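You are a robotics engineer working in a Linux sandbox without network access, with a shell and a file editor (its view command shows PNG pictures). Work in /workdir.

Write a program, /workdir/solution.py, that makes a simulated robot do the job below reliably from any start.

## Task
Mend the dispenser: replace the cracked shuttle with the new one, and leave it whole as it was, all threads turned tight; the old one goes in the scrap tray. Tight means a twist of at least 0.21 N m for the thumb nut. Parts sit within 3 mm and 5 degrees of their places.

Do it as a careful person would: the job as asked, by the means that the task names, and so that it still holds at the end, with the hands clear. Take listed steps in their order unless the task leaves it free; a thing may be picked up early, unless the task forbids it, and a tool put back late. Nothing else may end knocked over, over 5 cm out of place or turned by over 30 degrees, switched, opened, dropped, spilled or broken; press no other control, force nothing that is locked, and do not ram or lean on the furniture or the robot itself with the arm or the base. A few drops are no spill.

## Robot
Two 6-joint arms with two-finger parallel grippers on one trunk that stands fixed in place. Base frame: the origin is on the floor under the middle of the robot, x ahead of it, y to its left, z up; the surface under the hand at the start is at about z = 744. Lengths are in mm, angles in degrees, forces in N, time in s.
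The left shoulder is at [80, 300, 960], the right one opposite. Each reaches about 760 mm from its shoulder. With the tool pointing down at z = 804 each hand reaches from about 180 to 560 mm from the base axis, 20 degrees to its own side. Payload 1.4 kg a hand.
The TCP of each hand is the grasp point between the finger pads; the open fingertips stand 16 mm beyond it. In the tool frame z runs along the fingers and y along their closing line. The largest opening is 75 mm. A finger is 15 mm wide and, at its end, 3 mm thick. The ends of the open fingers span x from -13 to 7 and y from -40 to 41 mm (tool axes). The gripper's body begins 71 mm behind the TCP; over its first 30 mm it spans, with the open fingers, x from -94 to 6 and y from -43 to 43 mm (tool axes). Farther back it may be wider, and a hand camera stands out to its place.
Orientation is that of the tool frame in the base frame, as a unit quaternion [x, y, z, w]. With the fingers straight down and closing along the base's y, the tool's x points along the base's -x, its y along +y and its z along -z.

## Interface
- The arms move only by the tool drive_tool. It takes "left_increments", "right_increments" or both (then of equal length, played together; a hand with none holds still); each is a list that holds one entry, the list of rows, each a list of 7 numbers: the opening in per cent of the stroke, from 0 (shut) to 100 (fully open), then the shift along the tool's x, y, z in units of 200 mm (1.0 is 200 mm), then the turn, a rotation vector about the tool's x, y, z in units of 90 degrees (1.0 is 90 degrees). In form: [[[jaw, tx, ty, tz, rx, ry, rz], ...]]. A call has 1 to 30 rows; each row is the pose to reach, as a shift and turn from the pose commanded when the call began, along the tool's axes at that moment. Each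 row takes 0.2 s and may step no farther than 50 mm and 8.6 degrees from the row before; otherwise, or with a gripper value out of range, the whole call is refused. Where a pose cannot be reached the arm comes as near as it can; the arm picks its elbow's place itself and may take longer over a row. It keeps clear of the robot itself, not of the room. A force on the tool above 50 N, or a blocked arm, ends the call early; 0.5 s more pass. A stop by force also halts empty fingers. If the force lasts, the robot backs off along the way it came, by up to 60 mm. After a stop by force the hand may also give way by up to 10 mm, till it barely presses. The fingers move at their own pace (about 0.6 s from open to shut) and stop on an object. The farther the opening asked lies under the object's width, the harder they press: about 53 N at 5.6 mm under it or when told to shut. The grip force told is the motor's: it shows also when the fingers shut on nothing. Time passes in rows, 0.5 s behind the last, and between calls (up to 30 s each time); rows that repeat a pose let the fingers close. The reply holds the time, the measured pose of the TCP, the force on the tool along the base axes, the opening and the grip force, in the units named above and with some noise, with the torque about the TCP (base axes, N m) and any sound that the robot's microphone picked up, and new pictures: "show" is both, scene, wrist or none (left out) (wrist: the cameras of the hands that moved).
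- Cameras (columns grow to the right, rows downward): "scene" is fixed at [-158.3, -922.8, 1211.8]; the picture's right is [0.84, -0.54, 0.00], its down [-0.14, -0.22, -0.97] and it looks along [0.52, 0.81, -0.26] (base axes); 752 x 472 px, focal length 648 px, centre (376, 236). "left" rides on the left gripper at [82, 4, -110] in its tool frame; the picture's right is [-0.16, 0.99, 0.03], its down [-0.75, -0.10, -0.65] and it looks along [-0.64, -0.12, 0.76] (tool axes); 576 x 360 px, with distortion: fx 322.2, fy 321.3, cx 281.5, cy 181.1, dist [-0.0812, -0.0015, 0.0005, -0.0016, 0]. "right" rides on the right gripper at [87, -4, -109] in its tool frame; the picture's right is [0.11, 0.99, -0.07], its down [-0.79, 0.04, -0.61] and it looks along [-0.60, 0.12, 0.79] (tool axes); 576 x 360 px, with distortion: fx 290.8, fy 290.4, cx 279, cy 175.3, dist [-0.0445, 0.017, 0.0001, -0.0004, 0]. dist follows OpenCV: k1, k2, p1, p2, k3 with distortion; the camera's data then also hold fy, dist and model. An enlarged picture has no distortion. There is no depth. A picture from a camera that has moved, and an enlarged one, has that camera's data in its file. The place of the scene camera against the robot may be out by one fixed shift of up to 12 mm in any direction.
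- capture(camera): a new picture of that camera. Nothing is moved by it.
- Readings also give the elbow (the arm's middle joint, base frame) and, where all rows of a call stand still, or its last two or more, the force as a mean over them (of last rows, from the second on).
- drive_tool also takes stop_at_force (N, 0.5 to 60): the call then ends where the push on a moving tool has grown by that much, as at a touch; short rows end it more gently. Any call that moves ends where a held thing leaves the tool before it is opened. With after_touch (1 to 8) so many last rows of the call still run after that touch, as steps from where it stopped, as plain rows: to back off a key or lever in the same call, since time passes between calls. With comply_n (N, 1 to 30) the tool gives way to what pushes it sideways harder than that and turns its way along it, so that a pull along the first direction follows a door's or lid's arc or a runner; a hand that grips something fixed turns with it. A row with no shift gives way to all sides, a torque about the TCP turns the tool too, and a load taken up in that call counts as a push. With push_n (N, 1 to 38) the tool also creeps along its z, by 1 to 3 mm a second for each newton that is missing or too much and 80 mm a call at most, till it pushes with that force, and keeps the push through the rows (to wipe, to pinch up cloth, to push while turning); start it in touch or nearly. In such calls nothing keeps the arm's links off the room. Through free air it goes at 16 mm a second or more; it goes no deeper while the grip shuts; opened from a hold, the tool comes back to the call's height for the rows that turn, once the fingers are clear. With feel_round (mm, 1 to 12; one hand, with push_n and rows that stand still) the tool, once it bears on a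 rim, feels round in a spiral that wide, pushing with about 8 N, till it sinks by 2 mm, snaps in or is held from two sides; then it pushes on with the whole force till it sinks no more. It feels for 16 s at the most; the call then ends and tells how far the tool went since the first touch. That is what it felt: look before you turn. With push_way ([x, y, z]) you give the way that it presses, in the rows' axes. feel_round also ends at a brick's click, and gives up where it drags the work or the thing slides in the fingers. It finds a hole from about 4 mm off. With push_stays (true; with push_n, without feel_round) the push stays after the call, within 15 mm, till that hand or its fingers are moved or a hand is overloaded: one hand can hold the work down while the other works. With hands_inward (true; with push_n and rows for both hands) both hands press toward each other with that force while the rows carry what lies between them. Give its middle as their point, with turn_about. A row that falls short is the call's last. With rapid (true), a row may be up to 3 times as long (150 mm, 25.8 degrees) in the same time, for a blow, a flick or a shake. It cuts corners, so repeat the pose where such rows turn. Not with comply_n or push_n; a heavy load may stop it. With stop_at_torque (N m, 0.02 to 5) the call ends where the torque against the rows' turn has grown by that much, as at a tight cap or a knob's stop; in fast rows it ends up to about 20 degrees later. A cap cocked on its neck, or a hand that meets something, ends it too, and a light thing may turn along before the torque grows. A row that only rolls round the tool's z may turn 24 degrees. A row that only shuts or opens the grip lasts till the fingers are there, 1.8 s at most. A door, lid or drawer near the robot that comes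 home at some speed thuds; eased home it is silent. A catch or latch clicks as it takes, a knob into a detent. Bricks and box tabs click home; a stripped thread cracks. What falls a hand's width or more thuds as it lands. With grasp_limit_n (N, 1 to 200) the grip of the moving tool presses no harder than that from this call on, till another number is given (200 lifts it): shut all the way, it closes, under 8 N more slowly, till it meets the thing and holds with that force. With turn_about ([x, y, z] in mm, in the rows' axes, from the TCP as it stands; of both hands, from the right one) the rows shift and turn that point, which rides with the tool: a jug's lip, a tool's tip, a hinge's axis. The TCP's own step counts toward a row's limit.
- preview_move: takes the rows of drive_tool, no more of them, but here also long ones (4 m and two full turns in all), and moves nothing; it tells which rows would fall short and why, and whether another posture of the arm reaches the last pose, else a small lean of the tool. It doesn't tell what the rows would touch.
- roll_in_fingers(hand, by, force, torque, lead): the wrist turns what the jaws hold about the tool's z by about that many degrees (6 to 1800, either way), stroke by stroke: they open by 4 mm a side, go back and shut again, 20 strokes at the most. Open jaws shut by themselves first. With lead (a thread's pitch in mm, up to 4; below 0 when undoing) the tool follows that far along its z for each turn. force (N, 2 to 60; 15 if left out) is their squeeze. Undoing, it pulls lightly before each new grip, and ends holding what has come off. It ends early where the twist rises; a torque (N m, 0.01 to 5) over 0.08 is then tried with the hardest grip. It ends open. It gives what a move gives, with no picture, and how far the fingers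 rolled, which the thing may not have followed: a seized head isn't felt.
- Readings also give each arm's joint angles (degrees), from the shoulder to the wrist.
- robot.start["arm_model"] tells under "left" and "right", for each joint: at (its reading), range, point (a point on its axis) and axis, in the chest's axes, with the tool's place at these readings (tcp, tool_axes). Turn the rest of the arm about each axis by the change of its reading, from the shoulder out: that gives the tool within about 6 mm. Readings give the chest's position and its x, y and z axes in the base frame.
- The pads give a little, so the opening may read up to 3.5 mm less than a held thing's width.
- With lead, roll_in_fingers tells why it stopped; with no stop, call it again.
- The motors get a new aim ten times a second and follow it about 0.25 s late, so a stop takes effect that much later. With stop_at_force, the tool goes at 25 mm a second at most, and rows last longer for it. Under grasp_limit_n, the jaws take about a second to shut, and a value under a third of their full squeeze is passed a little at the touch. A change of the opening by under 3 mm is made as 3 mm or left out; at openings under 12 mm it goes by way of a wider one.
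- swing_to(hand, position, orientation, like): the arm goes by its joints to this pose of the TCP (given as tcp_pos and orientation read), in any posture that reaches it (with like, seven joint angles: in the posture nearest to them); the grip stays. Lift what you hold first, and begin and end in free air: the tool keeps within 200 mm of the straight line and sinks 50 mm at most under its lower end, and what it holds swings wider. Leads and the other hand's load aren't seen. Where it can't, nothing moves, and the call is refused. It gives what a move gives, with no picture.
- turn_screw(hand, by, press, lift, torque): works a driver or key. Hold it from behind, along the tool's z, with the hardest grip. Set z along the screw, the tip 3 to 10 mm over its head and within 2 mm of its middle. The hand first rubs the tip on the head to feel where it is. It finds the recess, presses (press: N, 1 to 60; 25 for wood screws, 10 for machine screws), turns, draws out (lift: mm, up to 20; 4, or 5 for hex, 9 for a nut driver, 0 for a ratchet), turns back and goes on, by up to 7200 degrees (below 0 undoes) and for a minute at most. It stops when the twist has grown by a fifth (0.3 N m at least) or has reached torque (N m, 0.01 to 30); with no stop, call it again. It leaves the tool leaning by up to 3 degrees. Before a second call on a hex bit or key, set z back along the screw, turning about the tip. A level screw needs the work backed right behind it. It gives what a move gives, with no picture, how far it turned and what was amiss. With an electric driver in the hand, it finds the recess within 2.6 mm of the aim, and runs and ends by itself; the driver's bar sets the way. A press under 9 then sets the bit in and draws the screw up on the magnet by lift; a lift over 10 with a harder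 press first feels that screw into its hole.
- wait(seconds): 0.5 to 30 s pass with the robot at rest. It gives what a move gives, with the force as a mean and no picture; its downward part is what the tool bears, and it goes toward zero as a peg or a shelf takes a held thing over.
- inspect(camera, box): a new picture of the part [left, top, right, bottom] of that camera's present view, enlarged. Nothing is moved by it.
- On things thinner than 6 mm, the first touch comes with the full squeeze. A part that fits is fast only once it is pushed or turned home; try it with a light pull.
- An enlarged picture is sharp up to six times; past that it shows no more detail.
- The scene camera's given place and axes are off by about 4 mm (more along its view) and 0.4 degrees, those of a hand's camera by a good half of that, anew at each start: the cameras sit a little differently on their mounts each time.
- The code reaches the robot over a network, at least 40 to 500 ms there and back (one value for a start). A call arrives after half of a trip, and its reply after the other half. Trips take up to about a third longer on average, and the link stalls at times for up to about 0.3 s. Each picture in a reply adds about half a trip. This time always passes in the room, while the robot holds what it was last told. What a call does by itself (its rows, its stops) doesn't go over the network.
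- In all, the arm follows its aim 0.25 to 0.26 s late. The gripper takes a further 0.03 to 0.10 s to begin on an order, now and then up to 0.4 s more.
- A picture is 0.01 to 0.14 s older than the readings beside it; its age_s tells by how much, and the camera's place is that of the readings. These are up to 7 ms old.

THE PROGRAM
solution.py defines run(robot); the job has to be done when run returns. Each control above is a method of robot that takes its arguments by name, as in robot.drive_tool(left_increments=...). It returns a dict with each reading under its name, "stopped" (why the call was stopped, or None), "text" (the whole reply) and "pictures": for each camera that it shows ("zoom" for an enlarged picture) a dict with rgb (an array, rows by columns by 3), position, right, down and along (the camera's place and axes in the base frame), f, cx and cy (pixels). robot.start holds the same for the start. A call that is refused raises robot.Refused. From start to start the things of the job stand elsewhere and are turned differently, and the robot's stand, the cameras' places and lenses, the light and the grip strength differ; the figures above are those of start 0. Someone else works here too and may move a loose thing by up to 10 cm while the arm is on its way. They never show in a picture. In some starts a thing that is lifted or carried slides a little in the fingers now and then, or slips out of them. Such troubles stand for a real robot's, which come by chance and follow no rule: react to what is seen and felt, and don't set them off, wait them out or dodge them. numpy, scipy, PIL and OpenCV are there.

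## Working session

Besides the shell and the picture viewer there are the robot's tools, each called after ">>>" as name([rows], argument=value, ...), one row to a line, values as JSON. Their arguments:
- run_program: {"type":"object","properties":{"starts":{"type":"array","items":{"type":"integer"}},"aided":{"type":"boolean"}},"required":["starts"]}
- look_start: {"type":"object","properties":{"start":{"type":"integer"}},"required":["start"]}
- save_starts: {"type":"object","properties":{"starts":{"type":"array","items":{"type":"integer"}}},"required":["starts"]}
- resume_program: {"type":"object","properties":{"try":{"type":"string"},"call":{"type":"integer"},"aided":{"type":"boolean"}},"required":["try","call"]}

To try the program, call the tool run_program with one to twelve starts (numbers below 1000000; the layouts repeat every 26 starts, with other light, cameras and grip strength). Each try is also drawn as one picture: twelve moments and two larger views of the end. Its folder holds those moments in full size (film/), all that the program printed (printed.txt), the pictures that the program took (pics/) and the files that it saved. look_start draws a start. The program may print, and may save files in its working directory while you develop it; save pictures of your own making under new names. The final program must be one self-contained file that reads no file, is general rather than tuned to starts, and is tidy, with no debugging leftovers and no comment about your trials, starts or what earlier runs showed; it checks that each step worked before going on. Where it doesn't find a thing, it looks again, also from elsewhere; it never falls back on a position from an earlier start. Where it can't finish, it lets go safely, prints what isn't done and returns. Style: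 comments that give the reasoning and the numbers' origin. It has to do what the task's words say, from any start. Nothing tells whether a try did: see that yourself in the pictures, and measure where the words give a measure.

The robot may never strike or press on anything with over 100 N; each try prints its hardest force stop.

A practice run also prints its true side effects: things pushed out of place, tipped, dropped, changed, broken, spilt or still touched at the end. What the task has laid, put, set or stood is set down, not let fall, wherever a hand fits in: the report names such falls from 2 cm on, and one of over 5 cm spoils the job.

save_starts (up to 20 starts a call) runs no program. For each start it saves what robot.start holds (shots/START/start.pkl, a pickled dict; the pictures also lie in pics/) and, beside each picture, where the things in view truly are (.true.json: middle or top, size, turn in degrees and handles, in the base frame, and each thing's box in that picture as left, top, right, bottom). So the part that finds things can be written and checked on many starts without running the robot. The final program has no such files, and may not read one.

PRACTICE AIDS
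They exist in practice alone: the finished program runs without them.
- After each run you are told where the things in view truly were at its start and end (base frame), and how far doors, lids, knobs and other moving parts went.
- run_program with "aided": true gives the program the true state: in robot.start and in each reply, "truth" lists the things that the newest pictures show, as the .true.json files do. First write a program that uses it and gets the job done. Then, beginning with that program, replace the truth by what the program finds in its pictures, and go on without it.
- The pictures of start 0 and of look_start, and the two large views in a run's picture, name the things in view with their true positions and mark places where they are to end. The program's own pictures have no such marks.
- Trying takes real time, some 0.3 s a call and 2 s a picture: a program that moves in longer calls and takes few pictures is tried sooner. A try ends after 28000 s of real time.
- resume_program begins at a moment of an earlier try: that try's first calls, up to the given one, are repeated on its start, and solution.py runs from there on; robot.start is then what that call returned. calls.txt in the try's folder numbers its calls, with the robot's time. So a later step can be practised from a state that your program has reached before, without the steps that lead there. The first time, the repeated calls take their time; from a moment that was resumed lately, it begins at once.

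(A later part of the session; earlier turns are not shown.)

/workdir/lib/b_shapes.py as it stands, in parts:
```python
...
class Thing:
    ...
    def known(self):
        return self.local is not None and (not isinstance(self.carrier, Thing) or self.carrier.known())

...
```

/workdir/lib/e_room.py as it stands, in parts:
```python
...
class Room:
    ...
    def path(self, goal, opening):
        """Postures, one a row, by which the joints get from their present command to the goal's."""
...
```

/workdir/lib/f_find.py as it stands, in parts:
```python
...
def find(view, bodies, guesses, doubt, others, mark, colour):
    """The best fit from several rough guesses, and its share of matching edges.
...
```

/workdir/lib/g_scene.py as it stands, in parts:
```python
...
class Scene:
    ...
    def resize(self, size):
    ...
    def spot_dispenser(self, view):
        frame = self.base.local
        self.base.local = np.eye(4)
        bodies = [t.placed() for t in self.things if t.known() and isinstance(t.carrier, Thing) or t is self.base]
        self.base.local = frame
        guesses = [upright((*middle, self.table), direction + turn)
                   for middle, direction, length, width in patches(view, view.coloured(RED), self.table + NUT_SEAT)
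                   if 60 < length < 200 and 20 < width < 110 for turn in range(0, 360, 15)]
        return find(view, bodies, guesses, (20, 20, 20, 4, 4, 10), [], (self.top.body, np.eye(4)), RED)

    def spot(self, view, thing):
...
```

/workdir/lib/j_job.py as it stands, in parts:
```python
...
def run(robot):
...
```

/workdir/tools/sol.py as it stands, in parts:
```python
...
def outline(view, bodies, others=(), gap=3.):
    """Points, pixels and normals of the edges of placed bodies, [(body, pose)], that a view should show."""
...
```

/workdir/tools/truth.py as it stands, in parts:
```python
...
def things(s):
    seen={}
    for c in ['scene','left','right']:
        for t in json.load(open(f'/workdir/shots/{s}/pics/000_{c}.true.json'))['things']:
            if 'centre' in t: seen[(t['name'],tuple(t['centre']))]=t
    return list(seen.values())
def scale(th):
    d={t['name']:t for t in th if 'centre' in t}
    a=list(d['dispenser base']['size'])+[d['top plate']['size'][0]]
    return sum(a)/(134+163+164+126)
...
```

```bash
cd /workdir && cat lib/j_job.py lib/debug.py src/dev.py tools/build.py /tmp/cfg.py tools/truth.py tools/lg.sh
```

```text
# ---------------------------------------------------------------------------
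# The shuttles
# ---------------------------------------------------------------------------

# A shuttle's depth is how far its nose is inside the channel. Its stop is behind the guide plate from 60 on.
HOME, PAST, OUT = NOSE - MOUTH, 69., -14.
# The stop needs the plate 11 mm up; at 19 the top plate would come off the rods.
LIFT = 15.7


class Exchange:
    """Two hands at the dispenser: the holder raises the hopper by an end of its guide plate, along the rods,
    while the puller slides a shuttle through under it by the knob."""

    def __init__(self, scene):
        self.scene, self.weight, options = scene, 1.5, []
        for self.holder, self.end, self.tilt in itertools.product(scene.arms, (-1, 1), (61, 56)):
            options.append((max(self.merit(self.puller, grasp) for grasp in self.knob_grasps()),
                            self.holder, self.end, self.tilt))
        merit, self.holder, self.end, self.tilt = max(options, key=lambda option: option[0])
        log('EXCHANGE', merit, self.holder.side, self.end, self.tilt)  #DBG
        if merit < 0.1:
            raise Trouble("the two hands can't both get at the dispenser as it stands")

    @property
    def puller(self):
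        return self.scene.other(self.holder)

    def knob_grasps(self):
        """Any steeper, and the fingers' heels meet the top plate; any flatter, and the camera meets the table."""
        return [hand_at((0, -52 * self.scene.size, 8), 90, tilt) for tilt in (42, 45, 48)]

    def plate_grasp(self):
        size = self.scene.size
        return hand_at((43 * size * self.end, 0, GUIDE_SEAT * size + 1), 90 + 90 * self.end, self.tilt)

    def station(self, depth, pitch, height=0., aside=0.):
        """A shuttle's pose on its way. With its knob raised (pitch), the hand clears the robot's stand."""
        nose = self.scene.at(0, MOUTH + depth, CHANNEL_FLOOR) @ shift(aside, 0, height)
        pitch *= np.interp(depth, (30, 50, PAST), (1, 0.75, 0))
        return nose @ pose(about(0, -pitch)) @ shift(y=-NOSE * self.scene.size)

    def depth(self, shuttle):
        return (inv(self.scene.base.where()) @ shuttle.where())[1, 3] / self.scene.size + HOME

    def course(self, grasp):
        """The merit of the puller's whole way with this grasp, and the pitch to do it with."""
        scene = self.scene
        holding = scene.room(self.holder, *[t for t in scene.things if t.carrier or t is scene.base])
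        holding.other = holding.other[0] + 1000 * UP, holding.other[1]
        grips = [scene.at(x * self.end, 0, z) @ self.plate_grasp() for x, z in ((0, LIFT), (0, 0), (45, 20))]
        hold = holding.merit(grips, scene.hopper.width + 14)
        if hold <= 0:
            return hold, 0
        room = scene.room(self.puller, scene.old, scene.new)
        room.other = holding.other
        home = room.merit([self.station(HOME, 0) @ grasp], scene.old.width)
        room.other = self.holder.balls(self.holder.angles_for(grips[0]), scene.hopper.width)
        return max((min(hold, home, room.merit([self.station(depth, pitch) @ grasp for depth in (OUT, 12, 30, 50, 60, PAST)],
                                               scene.old.width)) - pitch / 100, pitch) for pitch in (0, 4, 8, 12))

    def merit(self, arm, grasp):
        return self.course(grasp)[0] if arm is self.puller else 0.

    def hold_up(self):
        """Raise the hopper by finding its weight. Pulled up by position alone it would stick, then jump."""
        scene, arm = self.scene, self.holder
        goal, point = scene.at(z=LIFT) @ inv(scene.hopper.local), scene.at(z=GUIDE_SEAT + LIFT)[:3, 3]
        softness = np.radians(SOFTNESS) @ arm.levers(goal, point)[:, 2] ** 2
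        for _ in range(10):
            arm.glide(goal, 5, self.weight * UP, point, 0.8)
            scene.feel_load(scene.hopper)
            miss = scene.at(z=LIFT)[2, 3] - scene.hopper.where()[2, 3]
            log('LIFT', self.weight, miss, softness)  #DBG
            if abs(miss) < 0.7:
                return
            self.weight = min(self.weight + 0.75 * miss / softness, 9)
        if abs(miss) > 2:
            raise Trouble("the hopper doesn't rise as it should")

    def lift(self):
        scene = self.scene
        way_out = scene.base.where()[:3, :3] @ [45 * self.end, 0, 20]
        scene.take(self.holder, scene.hopper, self.plate_grasp(), 14, way_out)
        # The rods keep the plate in place, so here it is the hand that the grip has squared up.
        scene.look(self.holder)
        scene.hopper.put(scene.base.where(), self.holder)
        self.hold_up()

    def check_gap(self, views):
        """The puller's camera looks straight into the gap. The plate may have sagged in the holder's fingers."""
        scene = self.scene
        if scene.refine(views, scene.hopper, (0.05, 0.05, 3, 0.05, 1.5, 0.05), scene.at(z=GUIDE_SEAT + LIFT)[:3, 3]):
            miss = scene.at(z=LIFT)[2, 3] - scene.hopper.where()[2, 3]
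            log('GAP', miss, lean(scene.hopper.where()))  #DBG
            if abs(miss) > 1 or lean(scene.hopper.where()) > 2.5:
                self.hold_up()

    def take_knob(self, shuttle):
        scene = self.scene
        grasp = max(self.knob_grasps(), key=lambda g: self.merit(self.puller, g))
        scene.stand_by(self.holder)
        scene.take(self.puller, shuttle, grasp, 18, scene.base.where()[:3, :3] @ [0, -25, 25])
        scene.see_load(scene.look(self.puller), shuttle)

    def slide(self, shuttle, depths, height):
        """Slide the held shuttle on in stages, each too short to drag the dispenser if it is blocked."""
        pitch = self.course(inv(shuttle.local))[1]
        for depth in depths:
            way = self.scene.base.where()[:3, 1] * np.sign(depth - self.depth(shuttle))
            for push in (0, 1.2, 2.5):
                lag = self.puller.glide(self.station(depth, pitch, height) @ inv(shuttle.local), 6, push * way, tremor=0.7) @ way
                self.scene.feel_load(shuttle)
                log('SLIDE', depth, push, lag)  #DBG
                if lag < 5:
                    break
            else:
                raise Trouble(f"the {shuttle.name} sticks {HOME - self.depth(shuttle):.0f} mm from home")

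    def draw_out(self):
        scene, old = self.scene, self.scene.old
        self.take_knob(old)
        if self.depth(old) > PAST:
            self.slide(old, [PAST], 0.5)
        self.lift()
        self.check_gap(scene.look(self.puller))
        self.slide(old, [depth for depth in (50, 30, 8, OUT) if depth < self.depth(old)], 1)
        scene.lower_hopper()
        self.puller.way_out = 5 * UP
        scene.see_load(scene.look(self.puller), old)
        if self.depth(old) > 0:
            raise Trouble("the cracked shuttle is still in the channel")

    def enter(self):
        """Bring the new shuttle's nose into the channel, which is only 2 mm wider. A miss merely bends the wrist."""
        scene, arm, new = self.scene, self.puller, self.scene.new
        pitch = self.course(inv(new.local))[1]
        for aside, height in ((0, 2), (0, 2), (0.8, 2.5), (-0.8, 2.5), (0, 3.5), (0, 0.8), (1.6, 2), (-1.6, 2)):
            arm.settle(self.station(-7, pitch, height, aside) @ inv(new.local))
            views = scene.look(arm, scene.at(0, MOUTH, GUIDE_SEAT + 6)[:3, 3], 100)
            self.check_gap(views)
            if not scene.see_load(views, new):
                raise Trouble("the new shuttle isn't seen in the fingers")
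            arm.settle(self.station(-4, pitch, height, aside) @ inv(new.local), 0.9)
            log('NOSE', (inv(self.station(0, pitch)) @ new.where() @ [0, NOSE * scene.size, 0, 1])[:3] - [0, NOSE * scene.size, 0])  #DBG
            arm.glide(self.station(10, pitch, height, aside) @ inv(new.local), 2.5, tremor=0.8)
            log('ENTER', aside, height, self.depth(new))  #DBG
            if self.depth(new) > 5.5:
                return
        raise Trouble("the new shuttle doesn't go into the channel")

    def slide_in(self):
        scene, arm, new = self.scene, self.puller, self.scene.new
        if new.carrier is scene.base:
            self.take_knob(new)
        else:
            scene.bring(new, self.knob_grasps(), self.merit)
            scene.go(arm, self.station(OUT - 12, self.course(inv(new.local))[1], 6) @ inv(new.local))
            scene.see_load(scene.look(arm), new)
            arm.way_out = 5 * UP
        if self.depth(new) < PAST - 5:
            self.lift()
            if self.depth(new) < 5:
                self.enter()
            self.slide(new, [depth for depth in (30, 50, PAST) if depth > self.depth(new)], 1.5)
            scene.see_load(scene.look(arm), new)
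            self.slide(new, [PAST] * bool(self.depth(new) < PAST - 4), 1)
            scene.lower_hopper()
        # The channel's end wall is the shuttle's place.
        self.slide(new, [HOME - 4], 0.5)
        arm.glide(self.station(HOME, 0) @ inv(new.local), 4, 2 * scene.base.where()[:3, 1], tremor=0.6)
        scene.leave_in_channel(new)
        scene.see(arm, new)
        log('HOME', self.depth(new) - HOME)  #DBG
        if new.carrier is not scene.base or self.depth(new) < HOME - 2:
            raise Trouble("the new shuttle isn't home")


# ---------------------------------------------------------------------------
# The job
# ---------------------------------------------------------------------------

class Job(Handling):
    """Each step goes on from wherever the things are, so it can be tried again after trouble."""

    def lower_hopper(self):
        arm = self.hopper.carrier
        if arm.holds(self.hopper.width):
            arm.glide(self.base.where() @ inv(self.hopper.local), 6, 0.5 * UP, tremor=0.7)
        self.hopper.put(self.base.where(), self.base)
        arm.release(self.hopper.width + 14)
        self.stand_by(arm)

    def leave_in_channel(self, shuttle):
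        arm, depth = shuttle.carrier, (inv(self.base.where()) @ shuttle.where())[1, 3]
        shuttle.put(self.at(z=CHANNEL_FLOOR) @ shift(y=min(depth, 0)), self.base)
        arm.release(shuttle.width + 18)
        arm.way_out = self.base.where()[:3, :3] @ [0, -25, 25]
        arm.leave()

    def in_channel(self, shuttle):
        x, y, z = apply(inv(self.at(0, MOUTH, CHANNEL_FLOOR)) @ shuttle.where(), [0, NOSE * self.size, 0])
        return abs(x) < 8 and abs(z) < 10 and 0 < y < 110

    def take_off(self, nut, rod):
        hand = NutHand(self, nut, rod)
        if nut.carrier is self.base:
            hand.unscrew()
        elif nut.carrier is None:
            hand.fetch()
        if nut.carrier is not self.top:
            hand.park()

    def tray_spot(self, arm, grasp):
        """The best place in the tray for the cracked shuttle in this grasp, with its merit."""
        room, best = self.room(arm, self.old), (0., None)
        room.other = room.other[0] + 1000 * UP, room.other[1]
        # Held by the knob, it is let down nose first, so that the slanting fingers stay clear of the rim.
        lie = shift(y=NOSE * self.size) @ pose(about(0, -6 * (grasp[1, 3] < -40))) @ shift(y=-(NOSE + 3) * self.size)
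        for end, turn, x, y in itertools.product((0, 180), (0, -12, 12, -24, 24), (0, -12, 12), (0, -6, 6)):
            spot = self.tray.where() @ upright((x, y, TRAY_FLOOR), end + turn) @ lie
            merit = min(room.gaps(apply(spot, self.old.body.dots) * [1, 1, 0] + (self.tray.where()[2, 3] + 28) * UP).min() / 15, 1.5)
            if merit > best[0]:
                best = max(best, (min(merit, room.merit([spot @ grasp, shift(*HOVER) @ spot @ grasp], self.old.width + 12)), spot),
                           key=lambda option: option[0])
        return best[0] - 0.15, best[1]

    def scrap(self):
        old = self.old
        if old.carrier is self.base:
            Exchange(self).draw_out()
        if not old.known():
            self.seek(old)
        if not self.in_tray():
            if not self.tray.known():
                self.seek(self.tray)
            arm = self.bring(old, middle_grasps(), lambda a, grasp: self.tray_spot(a, grasp)[0])
            self.stand_by(self.other(arm))
            self.go(arm, shift(*HOVER) @ self.tray_spot(arm, inv(old.local))[1] @ inv(old.local))
            views = [self.picture(arm)]
            self.see_load(views, old)
            if not self.refine(views, self.tray, (6, 6, 3, 0.7, 0.7, 2)):
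                self.tray.lose()
                raise Trouble("the scrap tray isn't where it was")
            spot = self.tray_spot(arm, inv(old.local))[1]
            if spot is None:
                raise Trouble("the hand can't get into the scrap tray")
            self.set_down(old, spot, 12)
            self.face(arm, self.tray.where()[:3, 3], 0, 0, 300)
            views = [self.picture(arm)]
            self.note(self.tray, views)
            if not self.refine(views, old, (8, 8, 3, 1, 1, 6)) and not self.note(old, views):
                old.lose()
            if not self.in_tray():
                raise Trouble("the cracked shuttle isn't seen in the scrap tray")

    def in_tray(self):
        if not (self.old.known() and self.tray.known()) or self.old.carrier:
            return False
        corners = apply(inv(self.tray.where()) @ self.old.where(), self.old.body.starts)
        return (np.abs(corners[:, :2]) < self.tray.body.starts[:, :2].max(0) + 2).all()

    def put_on(self, nut, rod):
        hand = NutHand(self, nut, rod)
        if nut.carrier is self.base:
            hand.approach(hand.middle)
        else:
            if nut.carrier is not hand.arm:
                hand.fetch()
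            hand.set_on_rod()
        hand.run_down()
        hand.let_go()

    def tighten(self):
        """By turns, so that the plate stays level: snug, tight, and once more as each may ease the other."""
        hands = [NutHand(self, nut, rod) for nut, rod in zip(self.nuts, (-ROD_X, ROD_X))][::-1]
        for wanted in (SNUG, TIGHT, TIGHT):
            if not any(all([hand.wring(wanted) for hand in hands]) for _ in range(8)):
                raise Trouble("the thumb nuts don't get tight")

    def back_off(self):
        """After trouble: note what has been lost, let go of what is fast in the dispenser, and come out."""
        for arm in sorted(self.arms, key=lambda a: a is self.hopper.carrier):
            load = next((t for t in self.things if t.carrier is arm), None)
            if load is self.hopper:
                self.lower_hopper()
            elif load in (self.old, self.new) and self.in_channel(load):
                if self.hopper.carrier is not self.base:
                    self.lower_hopper()
                self.leave_in_channel(load)
            elif load is None or not arm.holds(load.width):
                if load is not None:
                    load.lose()
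                if arm.opening == 0:
                    arm.release(min(max(arm.width(), 25) + 15, STROKE))
            arm.leave()

    def give_up(self):
        """Lay down what is still in a hand, and fold the arms."""
        for thing in self.things:
            with contextlib.suppress(Trouble):
                if thing.carrier in self.arms:
                    hold = [(1.5, thing.carrier, inv(thing.local))]
                    _, arm, grasp, spot = self.relay(thing, hold, hold)
                    if arm is not None:
                        self.go(arm, shift(*HOVER) @ spot @ grasp)
                        self.set_down(thing, spot, 26)
        self.fold()

    def fold(self):
        for arm in self.arms:
            with contextlib.suppress(Trouble):
                self.stand_by(arm)

    def steps(self):
        rods = list(zip(("first", "second"), self.nuts, (-ROD_X, ROD_X)))
        return ([("finding the things", self.survey)]
                + [(f"taking off the {name} nut", functools.partial(self.take_off, *rod)) for name, *rod in rods]
                + [("scrapping the cracked shuttle", self.scrap),
                   ("fitting the new shuttle", lambda: Exchange(self).slide_in())]
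                + [(f"putting back the {name} nut", functools.partial(self.put_on, *rod)) for name, *rod in rods]
                + [("tightening the nuts", self.tighten)])

    def attempt(self, name, step):
        for _ in range(5):
            try:
                step()
                return True
            except Trouble as trouble:
                print(f"Trouble in {name}: {trouble}.")
                log('TROUBLE', name, trouble)  #DBG
            for _ in range(3):
                with contextlib.suppress(Trouble):
                    self.back_off()
                    break
        return False


def run(robot):
    job = Job(robot)
    steps = job.steps()
    while steps and job.attempt(*steps[0]):
        steps.pop(0)
    if steps:
        job.give_up()
        print("Not done: " + "; ".join(name for name, _ in steps) + ".")
    else:
        job.fold()
        print("Done: the new shuttle is in, both nuts are tight, and the cracked shuttle lies in the scrap tray.")
import pickle, time, io, traceback
np.set_printoptions(precision=2, suppress=True, linewidth=220)
_F = [None]; _N = [0]; _T0 = time.time()
def log(*a):
    if _F[0] is None: _F[0] = open('log.txt', 'w')
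    print('   ', *[round(float(x), 2) if isinstance(x, (float, np.floating)) else x for x in a], file=_F[0]); _F[0].flush()
_REC = []
def record(control, arguments, reply):
    _N[0] += 1
    _REC.append((control, arguments, {k: v for k, v in reply.items() if k != 'pictures'}))
    if control in ('capture', 'inspect'):
        log(f"\b\b\b\b#{_N[0]} {control[:3]} {arguments['camera']}".replace('\b', '')); return
    side = 'right' if 'right_increments' in arguments or arguments.get('hand') == 'right' else 'left'
    a = ' '.join(f"{k}={v}" if 'incr' not in k else f"{len(v[0])}r" for k, v in arguments.items() if k not in ('position', 'orientation', 'hand'))
    extra = ' | '.join(l for l in reply['text'].split('\n') if not l.startswith(('left', 'right', 'chest', 'head', 'time')))
    g = lambda k: str(reply.get(side + '_' + k, '')).replace(' ', '')
    log(f"#{_N[0]} {control[:5]} {side[0].upper()} {a} t{reply['time_s']} p{g('tcp_pos')} F{g('mean force') or g('ft_force')} M{g('ft_torque')} w{g('gripper_width')} g{g('grip_force')} {extra}")
def dump():
    pickle.dump(_REC, open('rec.pkl', 'wb'))
def overlay(name, view, bodies, others=(), zoom=2):
    im = cv2.resize(view.rgb, None, fx=zoom, fy=zoom, interpolation=cv2.INTER_CUBIC)
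    if bodies:
        for u, v in outline(view, bodies, others, 2.)[1]:
            x, y = int((u + .5) * zoom), int((v + .5) * zoom); im[y, x - 1:x + 1] = (0, 255, 0)
    cv2.imwrite(f'o{_N[0]:04d}_{name}.jpg', im[::-1, ::-1, ::-1], [cv2.IMWRITE_JPEG_QUALITY, 88])
def truth_pose(th):
    d = {t['name']: t for t in th if 'centre' in t}; b = d['dispenser base']
    k = (sum(b['size']) + d['top plate']['size'][0]) / (134 + 163 + 164 + 126)
    c = d['top plate']['centre']
    return upright([c[0], c[1], b['foot_top_z'][0]], b['yaw']), k
def truly(link, *names):
    if 'truth' in link.start:
        r = link.call('capture', camera='scene')
        log('TRUTH', [(t['name'], t['centre'], t['yaw'], t['tilt']) for t in r['truth'] if t['name'] in names and 'centre' in t])

def checkpoint(job, name):
    link = job.link; robot, start, state = link.robot, link.start, link.state
    link.robot = None; link.state = {k: v for k, v in state.items() if k != 'pictures'}
    class P(pickle.Pickler):
        def persistent_id(s, o): return o.__name__ if isinstance(o, type) and globals().get(o.__name__) is o and o.__module__ == Link.__module__ else None
    with open(f'ck_{name}.pkl', 'wb') as f: P(f).dump((_N[0], job))
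    link.robot, link.state = robot, state; log('CHECKPOINT', name, 'call', _N[0], 'real', time.time() - _T0)
def restore(robot, path):
    class U(pickle.Unpickler):
        def persistent_load(s, n): return globals()[n]
    _N[0], job = U(open(path, 'rb')).load(); job.link.robot = robot
    if 'left_tcp_pos' in robot.start: job.link.state = robot.start
    return job
import os
CFG = dict(only=None, ck=None)
def run(robot):
    try:
        job = restore(robot, CFG['ck']) if CFG['ck'] else Job(robot)
        steps = list(enumerate(job.steps())); first = getattr(job, 'done', 0)
        for i, (name, step) in steps[first:]:
            if CFG['only'] is not None and i not in CFG['only']: continue
            log('STEP', i, name)
            if not job.attempt(name, step):
                job.give_up(); print('Not done', name); return
            job.done = i + 1; checkpoint(job, str(i)); job.kept = None
        job.fold(); print('Done; size', round(job.size, 3), 'real', round(time.time() - _T0))
    except Exception:
        log(traceback.format_exc()); print('crash', traceback.format_exc()[-400:])
    finally: dump()
import sys,glob,re
# build.py final | build.py dev [extra files]
mode=sys.argv[1]; files=sorted(glob.glob('/workdir/lib/[0a-z]_*.py'))
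parts=[open(f).read().strip('\n') for f in files]
if mode=='final':
    parts=['\n'.join(l for l in p.split('\n') if '#DBG' not in l) for p in parts]
else:
    parts+= [open('/workdir/lib/debug.py').read()]+[open(f).read() for f in sys.argv[2:]]
out='\n\n\n'.join(parts)+'\n'
out=out.replace('"""\n\n\nimport','"""\n\nimport')
open('/workdir/solution.py' if mode!='mod' else '/workdir/tools/sol.py','w').write(out)
CFG['only']=[0]
import json,numpy as np
def things(s):
    seen={}
    for c in ['scene','left','right']:
        for t in json.load(open(f'/workdir/shots/{s}/pics/000_{c}.true.json'))['things']:
            if 'centre' in t: seen[(t['name'],tuple(t['centre']))]=t
    return list(seen.values())
def scale(th):
    d={t['name']:t for t in th if 'centre' in t}
    a=list(d['dispenser base']['size'])+[d['top plate']['size'][0]]
    return sum(a)/(134+163+164+126)
if __name__=='__main__':
    np.set_printoptions(precision=2,suppress=True,linewidth=200)
    acc={}
    for s in range(26):
        th=things(s); d={t['name']:t for t in th}; k=scale(th)
        b=d['dispenser base']; z0=(sum(b['foot_top_z'])/2+b['centre'][2])/2-82*k; c=np.array(d['top plate']['centre'][:2]); a=np.radians(b['yaw'])
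        R=np.array([[np.cos(a),-np.sin(a)],[np.sin(a),np.cos(a)]])
        for t in th:
            if 'shirt' in t['name'] or 'leaflet' in t['name'] or 'tray' in t['name']: continue
            p=R.T@(np.array(t['centre'][:2])-c)/k
            if t['name']=='thumb nut': p[0]=abs(p[0])
            acc.setdefault(t['name'],[]).append(np.r_[np.array(t['size'])/k,p,(np.array(t['foot_top_z'])-z0)/k])
    for n,v in acc.items(): print(n,len(v),np.mean(v,0),np.std(v,0))
#!/bin/bash
# lg.sh run from to  (call numbers)
awk -v a=$2 -v b=$3 '/^ *#[0-9]+ /{n=substr($1,2)+0} n>=a&&n<=b' runs/$1/log.txt | grep -vE "^ *#[0-9]+ (cap|ins)" | sed 's/  */ /g' | cut -c1-${4:-170}
```

View /workdir/start0/pics/000_scene.png

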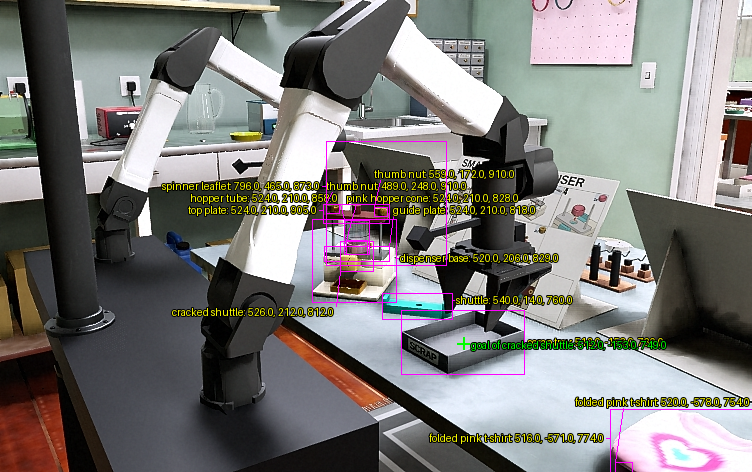

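>>> run_program(starts=[0])

```text
start 0: the program ran to its end; ended at 60 s after 35 calls; force stops 0; side effects: none; picture: runs/014_start0/film.png
truly, at the start (base frame, mm): dispenser base middle [520.0, 206.0, 829.0], turned -48.0 degrees; shuttle middle [540.0, 14.0, 760.0], turned 43.0 degrees; guide plate middle [524.0, 210.0, 818.0], turned -48.0 degrees; pink hopper cone middle [524.0, 210.0, 828.0], turned -48.0 degrees; hopper tube middle [524.0, 210.0, 858.0], turned -48.0 degrees; top plate middle [524.0, 210.0, 905.0], turned -48.0 degrees; thumb nut middle [489.0, 248.0, 910.0], turned -48.0 degrees; thumb nut middle [559.0, 172.0, 910.0], turned -48.0 degrees; cracked shuttle middle [526.0, 212.0, 812.0], turned -48.0 degrees; scrap tray top [512.0, -153.0, 749.0], turned -87.0 degrees; scrap tray middle [512.0, -153.0, 760.0], turned -87.0 degrees; folded pink t-shirt middle [516.0, -571.0, 774.0], turned -86.0 degrees; folded pink t-shirt middle [520.0, -578.0, 754.0], turned -89.0 degrees; spinner leaflet middle [796.0, 465.0, 873.0], turned 92.0 degrees
truly, at the end (base frame, mm): dispenser base middle [520.0, 206.0, 829.0], turned -48.0 degrees; shuttle middle [540.0, 14.0, 760.0], turned 43.0 degrees; guide plate middle [524.0, 210.0, 818.0], turned -48.0 degrees; pink hopper cone middle [524.0, 210.0, 828.0], turned -48.0 degrees; hopper tube middle [524.0, 210.0, 858.0], turned -48.0 degrees; top plate middle [524.0, 210.0, 905.0], turned -48.0 degrees; thumb nut middle [489.0, 248.0, 910.0], turned -48.0 degrees; thumb nut middle [559.0, 172.0, 910.0], turned -48.0 degrees; cracked shuttle middle [526.0, 212.0, 812.0], turned -48.0 degrees; scrap tray top [512.0, -153.0, 749.0], turned -87.0 degrees; folded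 pink t-shirt middle [516.0, -571.0, 774.0], turned -86.0 degrees; folded pink t-shirt middle [520.0, -578.0, 754.0], turned -89.0 degrees
Done; size 1.04 real 54
```

```bash
cd /workdir && cut -c1-190 runs/014_start0/log.txt | sed 's/  */ /g'; python3 -c "
import sys; sys.path.insert(0,'tools')
from truth import *
th=things(0); print(scale(th)); print([ (t['name'],t['size'],t['foot_top_z']) for t in th if 'tray' in t['name'] or 'base' in t['name']])"
```

```text
 STEP 0 finding the things
 #1 swing L like=[0.0, 26.8, 0.0, 93.5, 59.8, 89.7, -0.2] t1.4 p[396.6,299.2,883.8] F[1.0,-0.5,0.4] M[0.0,-0.01,0.0] w75.1 g0.2 
 #2 drive L 4r rapid=True t2.9 p[381.4,298.9,989.7] F[-3.8,0.4,-3.2] M[-0.03,-0.08,0.03] w75.1 g0.1 
 #3 swing R like=[0.3, 26.8, 0.0, 93.5, 60.7, 90.3, -0.2] t3.9 p[392.6,-299.5,884.0] F[-0.9,0.4,0.3] M[-0.03,-0.02,-0.02] w75.1 g0.1 
 #4 drive R 4r rapid=True t5.4 p[377.7,-298.8,989.8] F[-1.7,0.3,-3.8] M[-0.01,-0.06,0.01] w75.1 g0.1 
 path 2 25 25
 #5 drive L 5r rapid=True t7.2 p[305.9,226.9,1033.9] F[2.8,-0.7,1.9] M[-0.02,-0.04,0.05] w75.1 g0.0 
 #6 cap left
 path 2 25 25
 #7 drive R 4r rapid=True t9.1 p[308.9,-227.5,1033.6] F[4.0,0.3,3.0] M[0.01,-0.04,0.04] w75.1 g0.2 
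 #8 cap right
 path 2 25 25
 #9 drive L 3r rapid=True t10.8 p[305.8,228.4,1033.4] F[0.6,-1.1,-1.0] M[-0.03,-0.04,-0.03] w15.2 g0.0 
 #10 cap left
 path 2 25 25
 #11 drive R 3r rapid=True t12.5 p[305.2,-228.4,1034.1] F[-3.8,-0.6,-4.7] M[0.11,-0.05,0.05] w15.2 g0.2 
 #12 cap right
 mount left [-1.33 0.38 4.46] 0.86
 mount right [-0.9 0.86 0.52] 0.95
 sight left 0.77
 calib [ 0. 0.48 0.45 -0.01 -1.76 0.13 0. -0. 0. -0. -0. 0. 519.78 216.83 745.69 -47.66] 1016 worst 0.7
 sight right 0.43
 sight left 0.43
 sight right 0.92
 calib [ -0.24 0.29 -0.59 1.12 -1.79 -0.48 1.8 -0.66 -0.35 -2.04 0.08 -0.43 524.57 216. 743.45 -47.24] 1038 worst 0.82
 path 2 25 25
 #13 drive L 6r rapid=True t17.4 p[257.0,386.3,1028.1] F[1.7,-0.9,1.6] M[0.05,0.04,0.06] w15.2 g0.0 
 path 2 25 25
 #14 drive R 10r rapid=True t20.2 p[405.5,-4.6,954.4] F[-6.5,-7.0,-3.0] M[-0.01,0.0,-0.01] w75.1 g0.1 
 #15 cap right
 sight right 0.91
 calib [ 0.31 0.13 -0.59 1.3 -1.84 -1.15 0.85 0.44 -0.96 -2.71 -0.39 -2.35 527.02 222.57 740.75 -46. ] 1047 worst 1.08
 path 2 25 25
 #16 drive R 6r rapid=True t23.2 p[385.9,146.3,890.2] F[4.8,8.1,1.1] M[-0.02,0.12,0.03] w75.1 g0.0 
 #17 cap right
 sight right 0.0
 path 2 25 25
 #18 drive R 4r rapid=True t25.1 p[444.3,72.6,882.7] F[6.1,6.1,0.7] M[-0.09,0.09,-0.09] w75.1 g0.2 
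 #19 cap right
 sight right 0.0
 path 2 25 25
 #20 drive R 3r rapid=True t26.8 p[497.4,6.8,901.8] F[-11.6,-5.0,-3.5] M[0.02,-0.07,-0.09] w75.1 g0.1 
 #21 cap right
 sight right 0.0
 path 2 25 25
 #22 drive R 3r rapid=True t28.6 p[442.6,68.0,924.0] F[-10.1,-9.9,-2.6] M[0.09,-0.03,0.11] w75.1 g0.0 
 #23 cap right
 sight right 0.91
 calib [ 0.56 0.27 -0.55 1.11 -1.84 -1.03 1.06 1.16 -1.86 -2.38 -0.3 -2.21 527.9 224.06 740.27 -45.89] 1046 worst 0.95
 path 2 25 25
 #24 drive R 24r rapid=True t35.4 p[238.9,-385.8,1022.4] F[2.8,0.0,1.6] M[-0.02,0.0,-0.01] w75.1 g0.1 
 path 2 25 25
 #25 drive L 5r rapid=True t37.2 p[346.9,291.6,1020.8] F[-5.5,0.1,-4.1] M[0.05,-0.04,-0.04] w75.1 g0.0 
 #26 cap left
 sight left 0.8
 calib [ 0.85 0.18 -0.58 0.98 -1.69 -0.39 0.89 1.16 -1.85 -2.4 -0.3 -2.2 529.57 222.76 740.1 -46.08] 1046 worst 0.96
 path 2 25 25
 #27 drive L 7r rapid=True t40.6 p[487.1,349.3,927.6] F[-3.4,-1.1,-0.2] M[0.05,0.06,0.03] w75.1 g0.0 
 #28 cap left
 sight left 0.77
 calib [ 0.2 0.67 -1.4 1.28 -1.83 -0.6 0.85 0.94 -2.07 -1.96 -0.27 -2.02 528.06 219.06 745.1 -46.3 ] 1037 worst 1.49
 path 2 25 25
 #29 drive L 6r rapid=True t43.9 p[372.2,273.2,876.5] F[4.1,0.2,0.6] M[-0.01,0.07,-0.06] w75.1 g0.1 
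 #30 cap left
 sight left 0.0
 path 2 25 25
 #31 drive L 6r rapid=True t46.2 p[394.1,148.8,930.0] F[-3.7,3.1,-1.0] M[-0.04,-0.07,-0.08] w75.1 g0.1 
 #32 cap left
 sight left 0.83
 calib [ 0.3 0.77 -2.58 2.28 -1.75 -0.45 0.81 0.78 -2.77 -1.13 -0.28 -1.98 528.25 218.93 748.84 -46.37] 1040 worst 1.55
 path 2 25 25
 #33 drive L 5r rapid=True t49.4 p[431.4,256.9,933.9] F[-7.4,0.5,-1.9] M[0.04,-0.06,0.07] w75.1 g0.1 
 #34 cap left
 sight left 0.79
 calib [ 0.29 0.63 -2.34 2.13 -1.76 -0.43 0.81 0.79 -2.73 -1.19 -0.28 -1.98 528.18 218.96 748.62 -46.36] 1040 worst 1.54
 note new shuttle 0.99 (array([554.37, 21.23, 742.53]), 43.68988138005773)
 tray 0.22 [np.float64(48.0), np.float64(90.0)] 0.3 [43.5 94.5 26.3] [254.58 15.09 748.62] -2.09
 tray 0.44 [np.float64(60.0), np.float64(86.0)] 0.94 [55.5 81.5 31.5] [ 522.3 -144.12 749.48] -85.49
 tray 0.51 [np.float64(58.0), np.float64(86.0)] 0.75 [55. 83. 29.3] [ 522.36 -141.23 748.41] -85.21
 tray 0.37 [np.float64(50.0), np.float64(86.0)] 0.91 [53. 83. 27.] [ 524.58 -152.1 748.88] -85.51
 note scrap tray 0.94 (array([ 522.3 , -144.12, 749.48]), -85.4911785441167)
 CHECKPOINT 0 call 34 real 48.4
 path 2 25 25
 #35 drive L 10r rapid=True t60.0 p[259.0,385.3,1027.8] F[-1.0,-1.4,-1.4] M[0.0,-0.08,-0.03] w75.1 g0.1 
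1.0357751277683134
[('dispenser base', [139.0, 169.0, 170.0], [744.0, 914.0]), ('scrap tray', [117.0, 172.0, 30.0], [744.0, 775.0])]
```

```bash
cd /workdir && python3 tools/build.py mod && cat > tools/ck.py <<'EOF'
import sys,pickle,glob; sys.path.insert(0,'/workdir/tools')
import sol
from sol import *
sol.log=lambda *a: print('   ', *[round(float(x), 2) if isinstance(x, (float, np.floating)) else x for x in a]) if VERB[0] else None
VERB=[True]
def load(run,i=0):
    path=glob.glob(f'/workdir/runs/{run}*/ck_{i}.pkl')[0] if not run.endswith('.pkl') else run
    class U(pickle.Unpickler):
        def persistent_load(s,n): return getattr(sol,n)
    return U(open(path,'rb')).load()[1]
def tile(ims,cols,out,scale=1.):
    ims=[cv2.resize(i,None,fx=scale,fy=scale,interpolation=cv2.INTER_AREA) for i in ims]
    while len(ims)%cols: ims.append(0*ims[0])
    cv2.imwrite(out,np.vstack([np.hstack(ims[i:i+cols]) for i in range(0,len(ims),cols)])[...,::-1])
def drawn(view,bodies,others=(),zoom=1):
    im=cv2.resize(view.rgb,None,fx=zoom,fy=zoom,interpolation=cv2.INTER_CUBIC)
    for u,v in outline(view,bodies,others,3.)[1]:
        x,y=int((u+.5)*zoom),int((v+.5)*zoom); im[y,x]=(0,255,0)
    return im[::-1,::-1].copy()
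EOF
cat > /tmp/a.py <<'EOF'
import sys; sys.path.insert(0,'/workdir/tools')
from ck import *
j=load('014_start0')
s,shots=j.kept
tile([v.rgb[::-1,::-1] for *_,v in shots],4,'/tmp/m.jpg',0.7)
EOF
python3 /tmp/a.py
```

```text
(no output)
```

View /tmp/m.jpg

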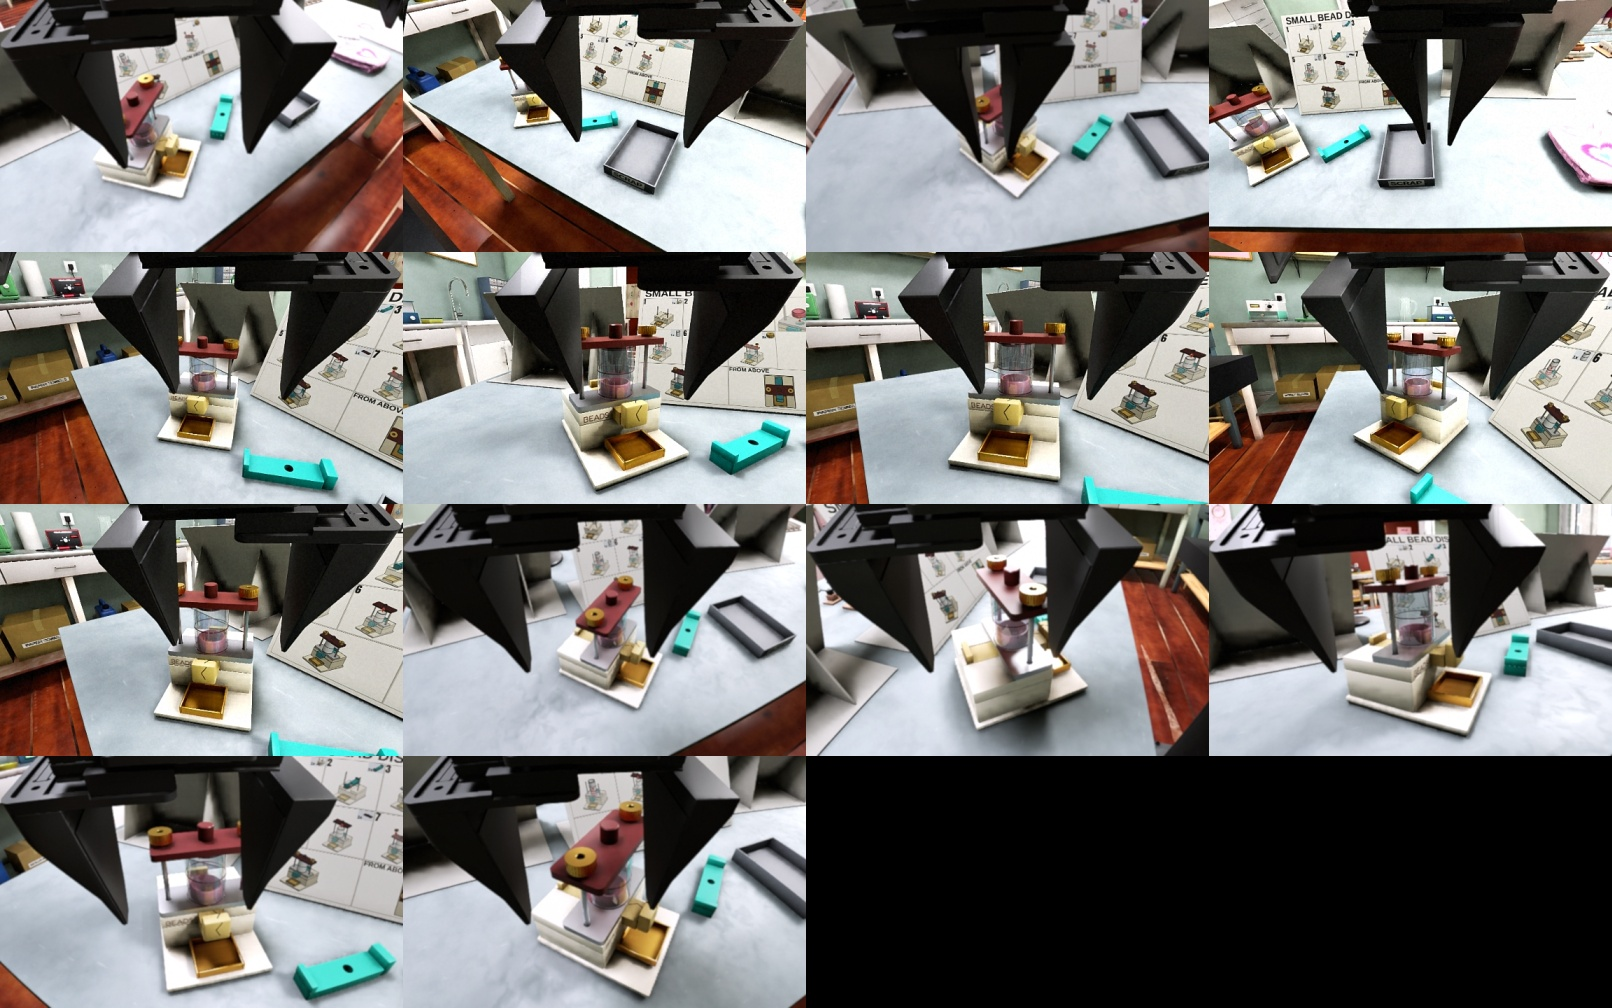

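```bash
cd /workdir && python3 - <<'EOF'
p='lib/g_scene.py'; s=open(p).read()
s=s.replace("""                   if 60 < length < 200 and 20 < width < 110 for turn in range(0, 360, 15)]
        return find(view, bodies, guesses, (20,""","""                   if 60 < length < 200 and 20 < width < 110 for turn in range(0, 360, 15)]
        guesses += [frame] * self.base.known()
        return find(view, bodies, guesses, (20,""")
open(p,'w').write(s)
EOF
cat tools/lay.py | head -60; python3 -c "
import sys; sys.path.insert(0,'tools')
from truth import *
for t in things(0): print(t)" | cut -c1-260
```

```text
import sys,pickle,glob,json; sys.path.insert(0,'/workdir/tools')
import sol; from sol import *
import truth
sol.log=lambda *a:None
class FakeRobot:
    def __init__(s,n): s.start=pickle.load(open(f'/workdir/shots/{n}/start.pkl','rb'))
def leaflets(n):
    d={}
    for m in [int(x.split('/')[-1]) for x in glob.glob('/workdir/shots/*')]:
        if m%26==n%26:
            for t in truth.things(m):
                if 'leaflet' in t['name']: d[t['name']]=t
    for f in glob.glob(f'/workdir/runs/*_start{n%26}/rec.pkl'):
        for x in pickle.load(open(f,'rb')):
            try:
                for t in x[2].get('truth',[]):
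                    if 'leaflet' in t['name'] and 'centre' in t: d[t['name']]=t
            except Exception: pass
    return d
{'name': 'dispenser base', 'centre': [520.0, 206.0, 829.0], 'size': [139.0, 169.0, 170.0], 'yaw': -48.0, 'tilt': 0, 'foot_top_z': [744.0, 914.0], 'box': [552, 184, 579, 277]}
{'name': 'shuttle', 'centre': [540.0, 14.0, 760.0], 'size': [33.0, 130.0, 31.0], 'yaw': 43.0, 'tilt': 0, 'foot_top_z': [745.0, 776.0], 'box': [428, 181, 547, 253]}
{'name': 'guide plate', 'centre': [524.0, 210.0, 818.0], 'size': [130.0, 54.0, 8.0], 'yaw': -48.0, 'tilt': 0, 'foot_top_z': [814.0, 822.0]}
{'name': 'pink hopper cone', 'centre': [524.0, 210.0, 828.0], 'size': [44.0, 44.0, 26.0], 'yaw': -48.0, 'tilt': 0, 'foot_top_z': [815.0, 841.0]}
{'name': 'hopper tube', 'centre': [524.0, 210.0, 858.0], 'size': [52.0, 52.0, 72.0], 'yaw': -48.0, 'tilt': 0, 'foot_top_z': [822.0, 894.0]}
{'name': 'top plate', 'centre': [524.0, 210.0, 905.0], 'size': [130.0, 54.0, 33.0], 'yaw': -48.0, 'tilt': 0, 'foot_top_z': [888.0, 921.0]}
{'name': 'thumb nut', 'centre': [489.0, 248.0, 910.0], 'size': [26.0, 26.0, 16.0], 'yaw': -48.0, 'tilt': 0, 'foot_top_z': [903.0, 918.0]}
{'name': 'thumb nut', 'centre': [559.0, 172.0, 910.0], 'size': [26.0, 26.0, 16.0], 'yaw': -48.0, 'tilt': 0, 'foot_top_z': [903.0, 918.0]}
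{'name': 'cracked shuttle', 'centre': [526.0, 212.0, 812.0], 'size': [33.0, 130.0, 31.0], 'yaw': -48.0, 'tilt': 0, 'foot_top_z': [796.0, 827.0]}
{'name': 'scrap tray', 'centre': [512.0, -153.0, 760.0], 'size': [117.0, 172.0, 30.0], 'yaw': -87.0, 'tilt': 0, 'foot_top_z': [744.0, 775.0], 'box': [308, 120, 462, 251]}
{'name': 'folded pink t-shirt', 'centre': [516.0, -571.0, 774.0], 'size': [163.0, 178.0, 20.0], 'yaw': -86.0, 'tilt': 0, 'foot_top_z': [763.0, 786.0], 'box': [-22, 106, 60, 237]}
{'name': 'folded pink t-shirt', 'centre': [520.0, -578.0, 754.0], 'size': [163.0, 178.0, 20.0], 'yaw': -89.0, 'tilt': 0, 'foot_top_z': [743.0, 766.0], 'box': [-22, 93, 65, 219]}
{'name': 'spinner leaflet', 'centre': [796.0, 465.0, 873.0], 'size': [406.0, 186.0, 256.0], 'yaw': 92.0, 'tilt': 0, 'foot_top_z': [744.0, 1001.0], 'box': [539, 279, 579, 362]}
```

```bash
cd /workdir && python3 tools/build.py dev src/dev.py /tmp/cfg.py
```

```text
(no output)
```

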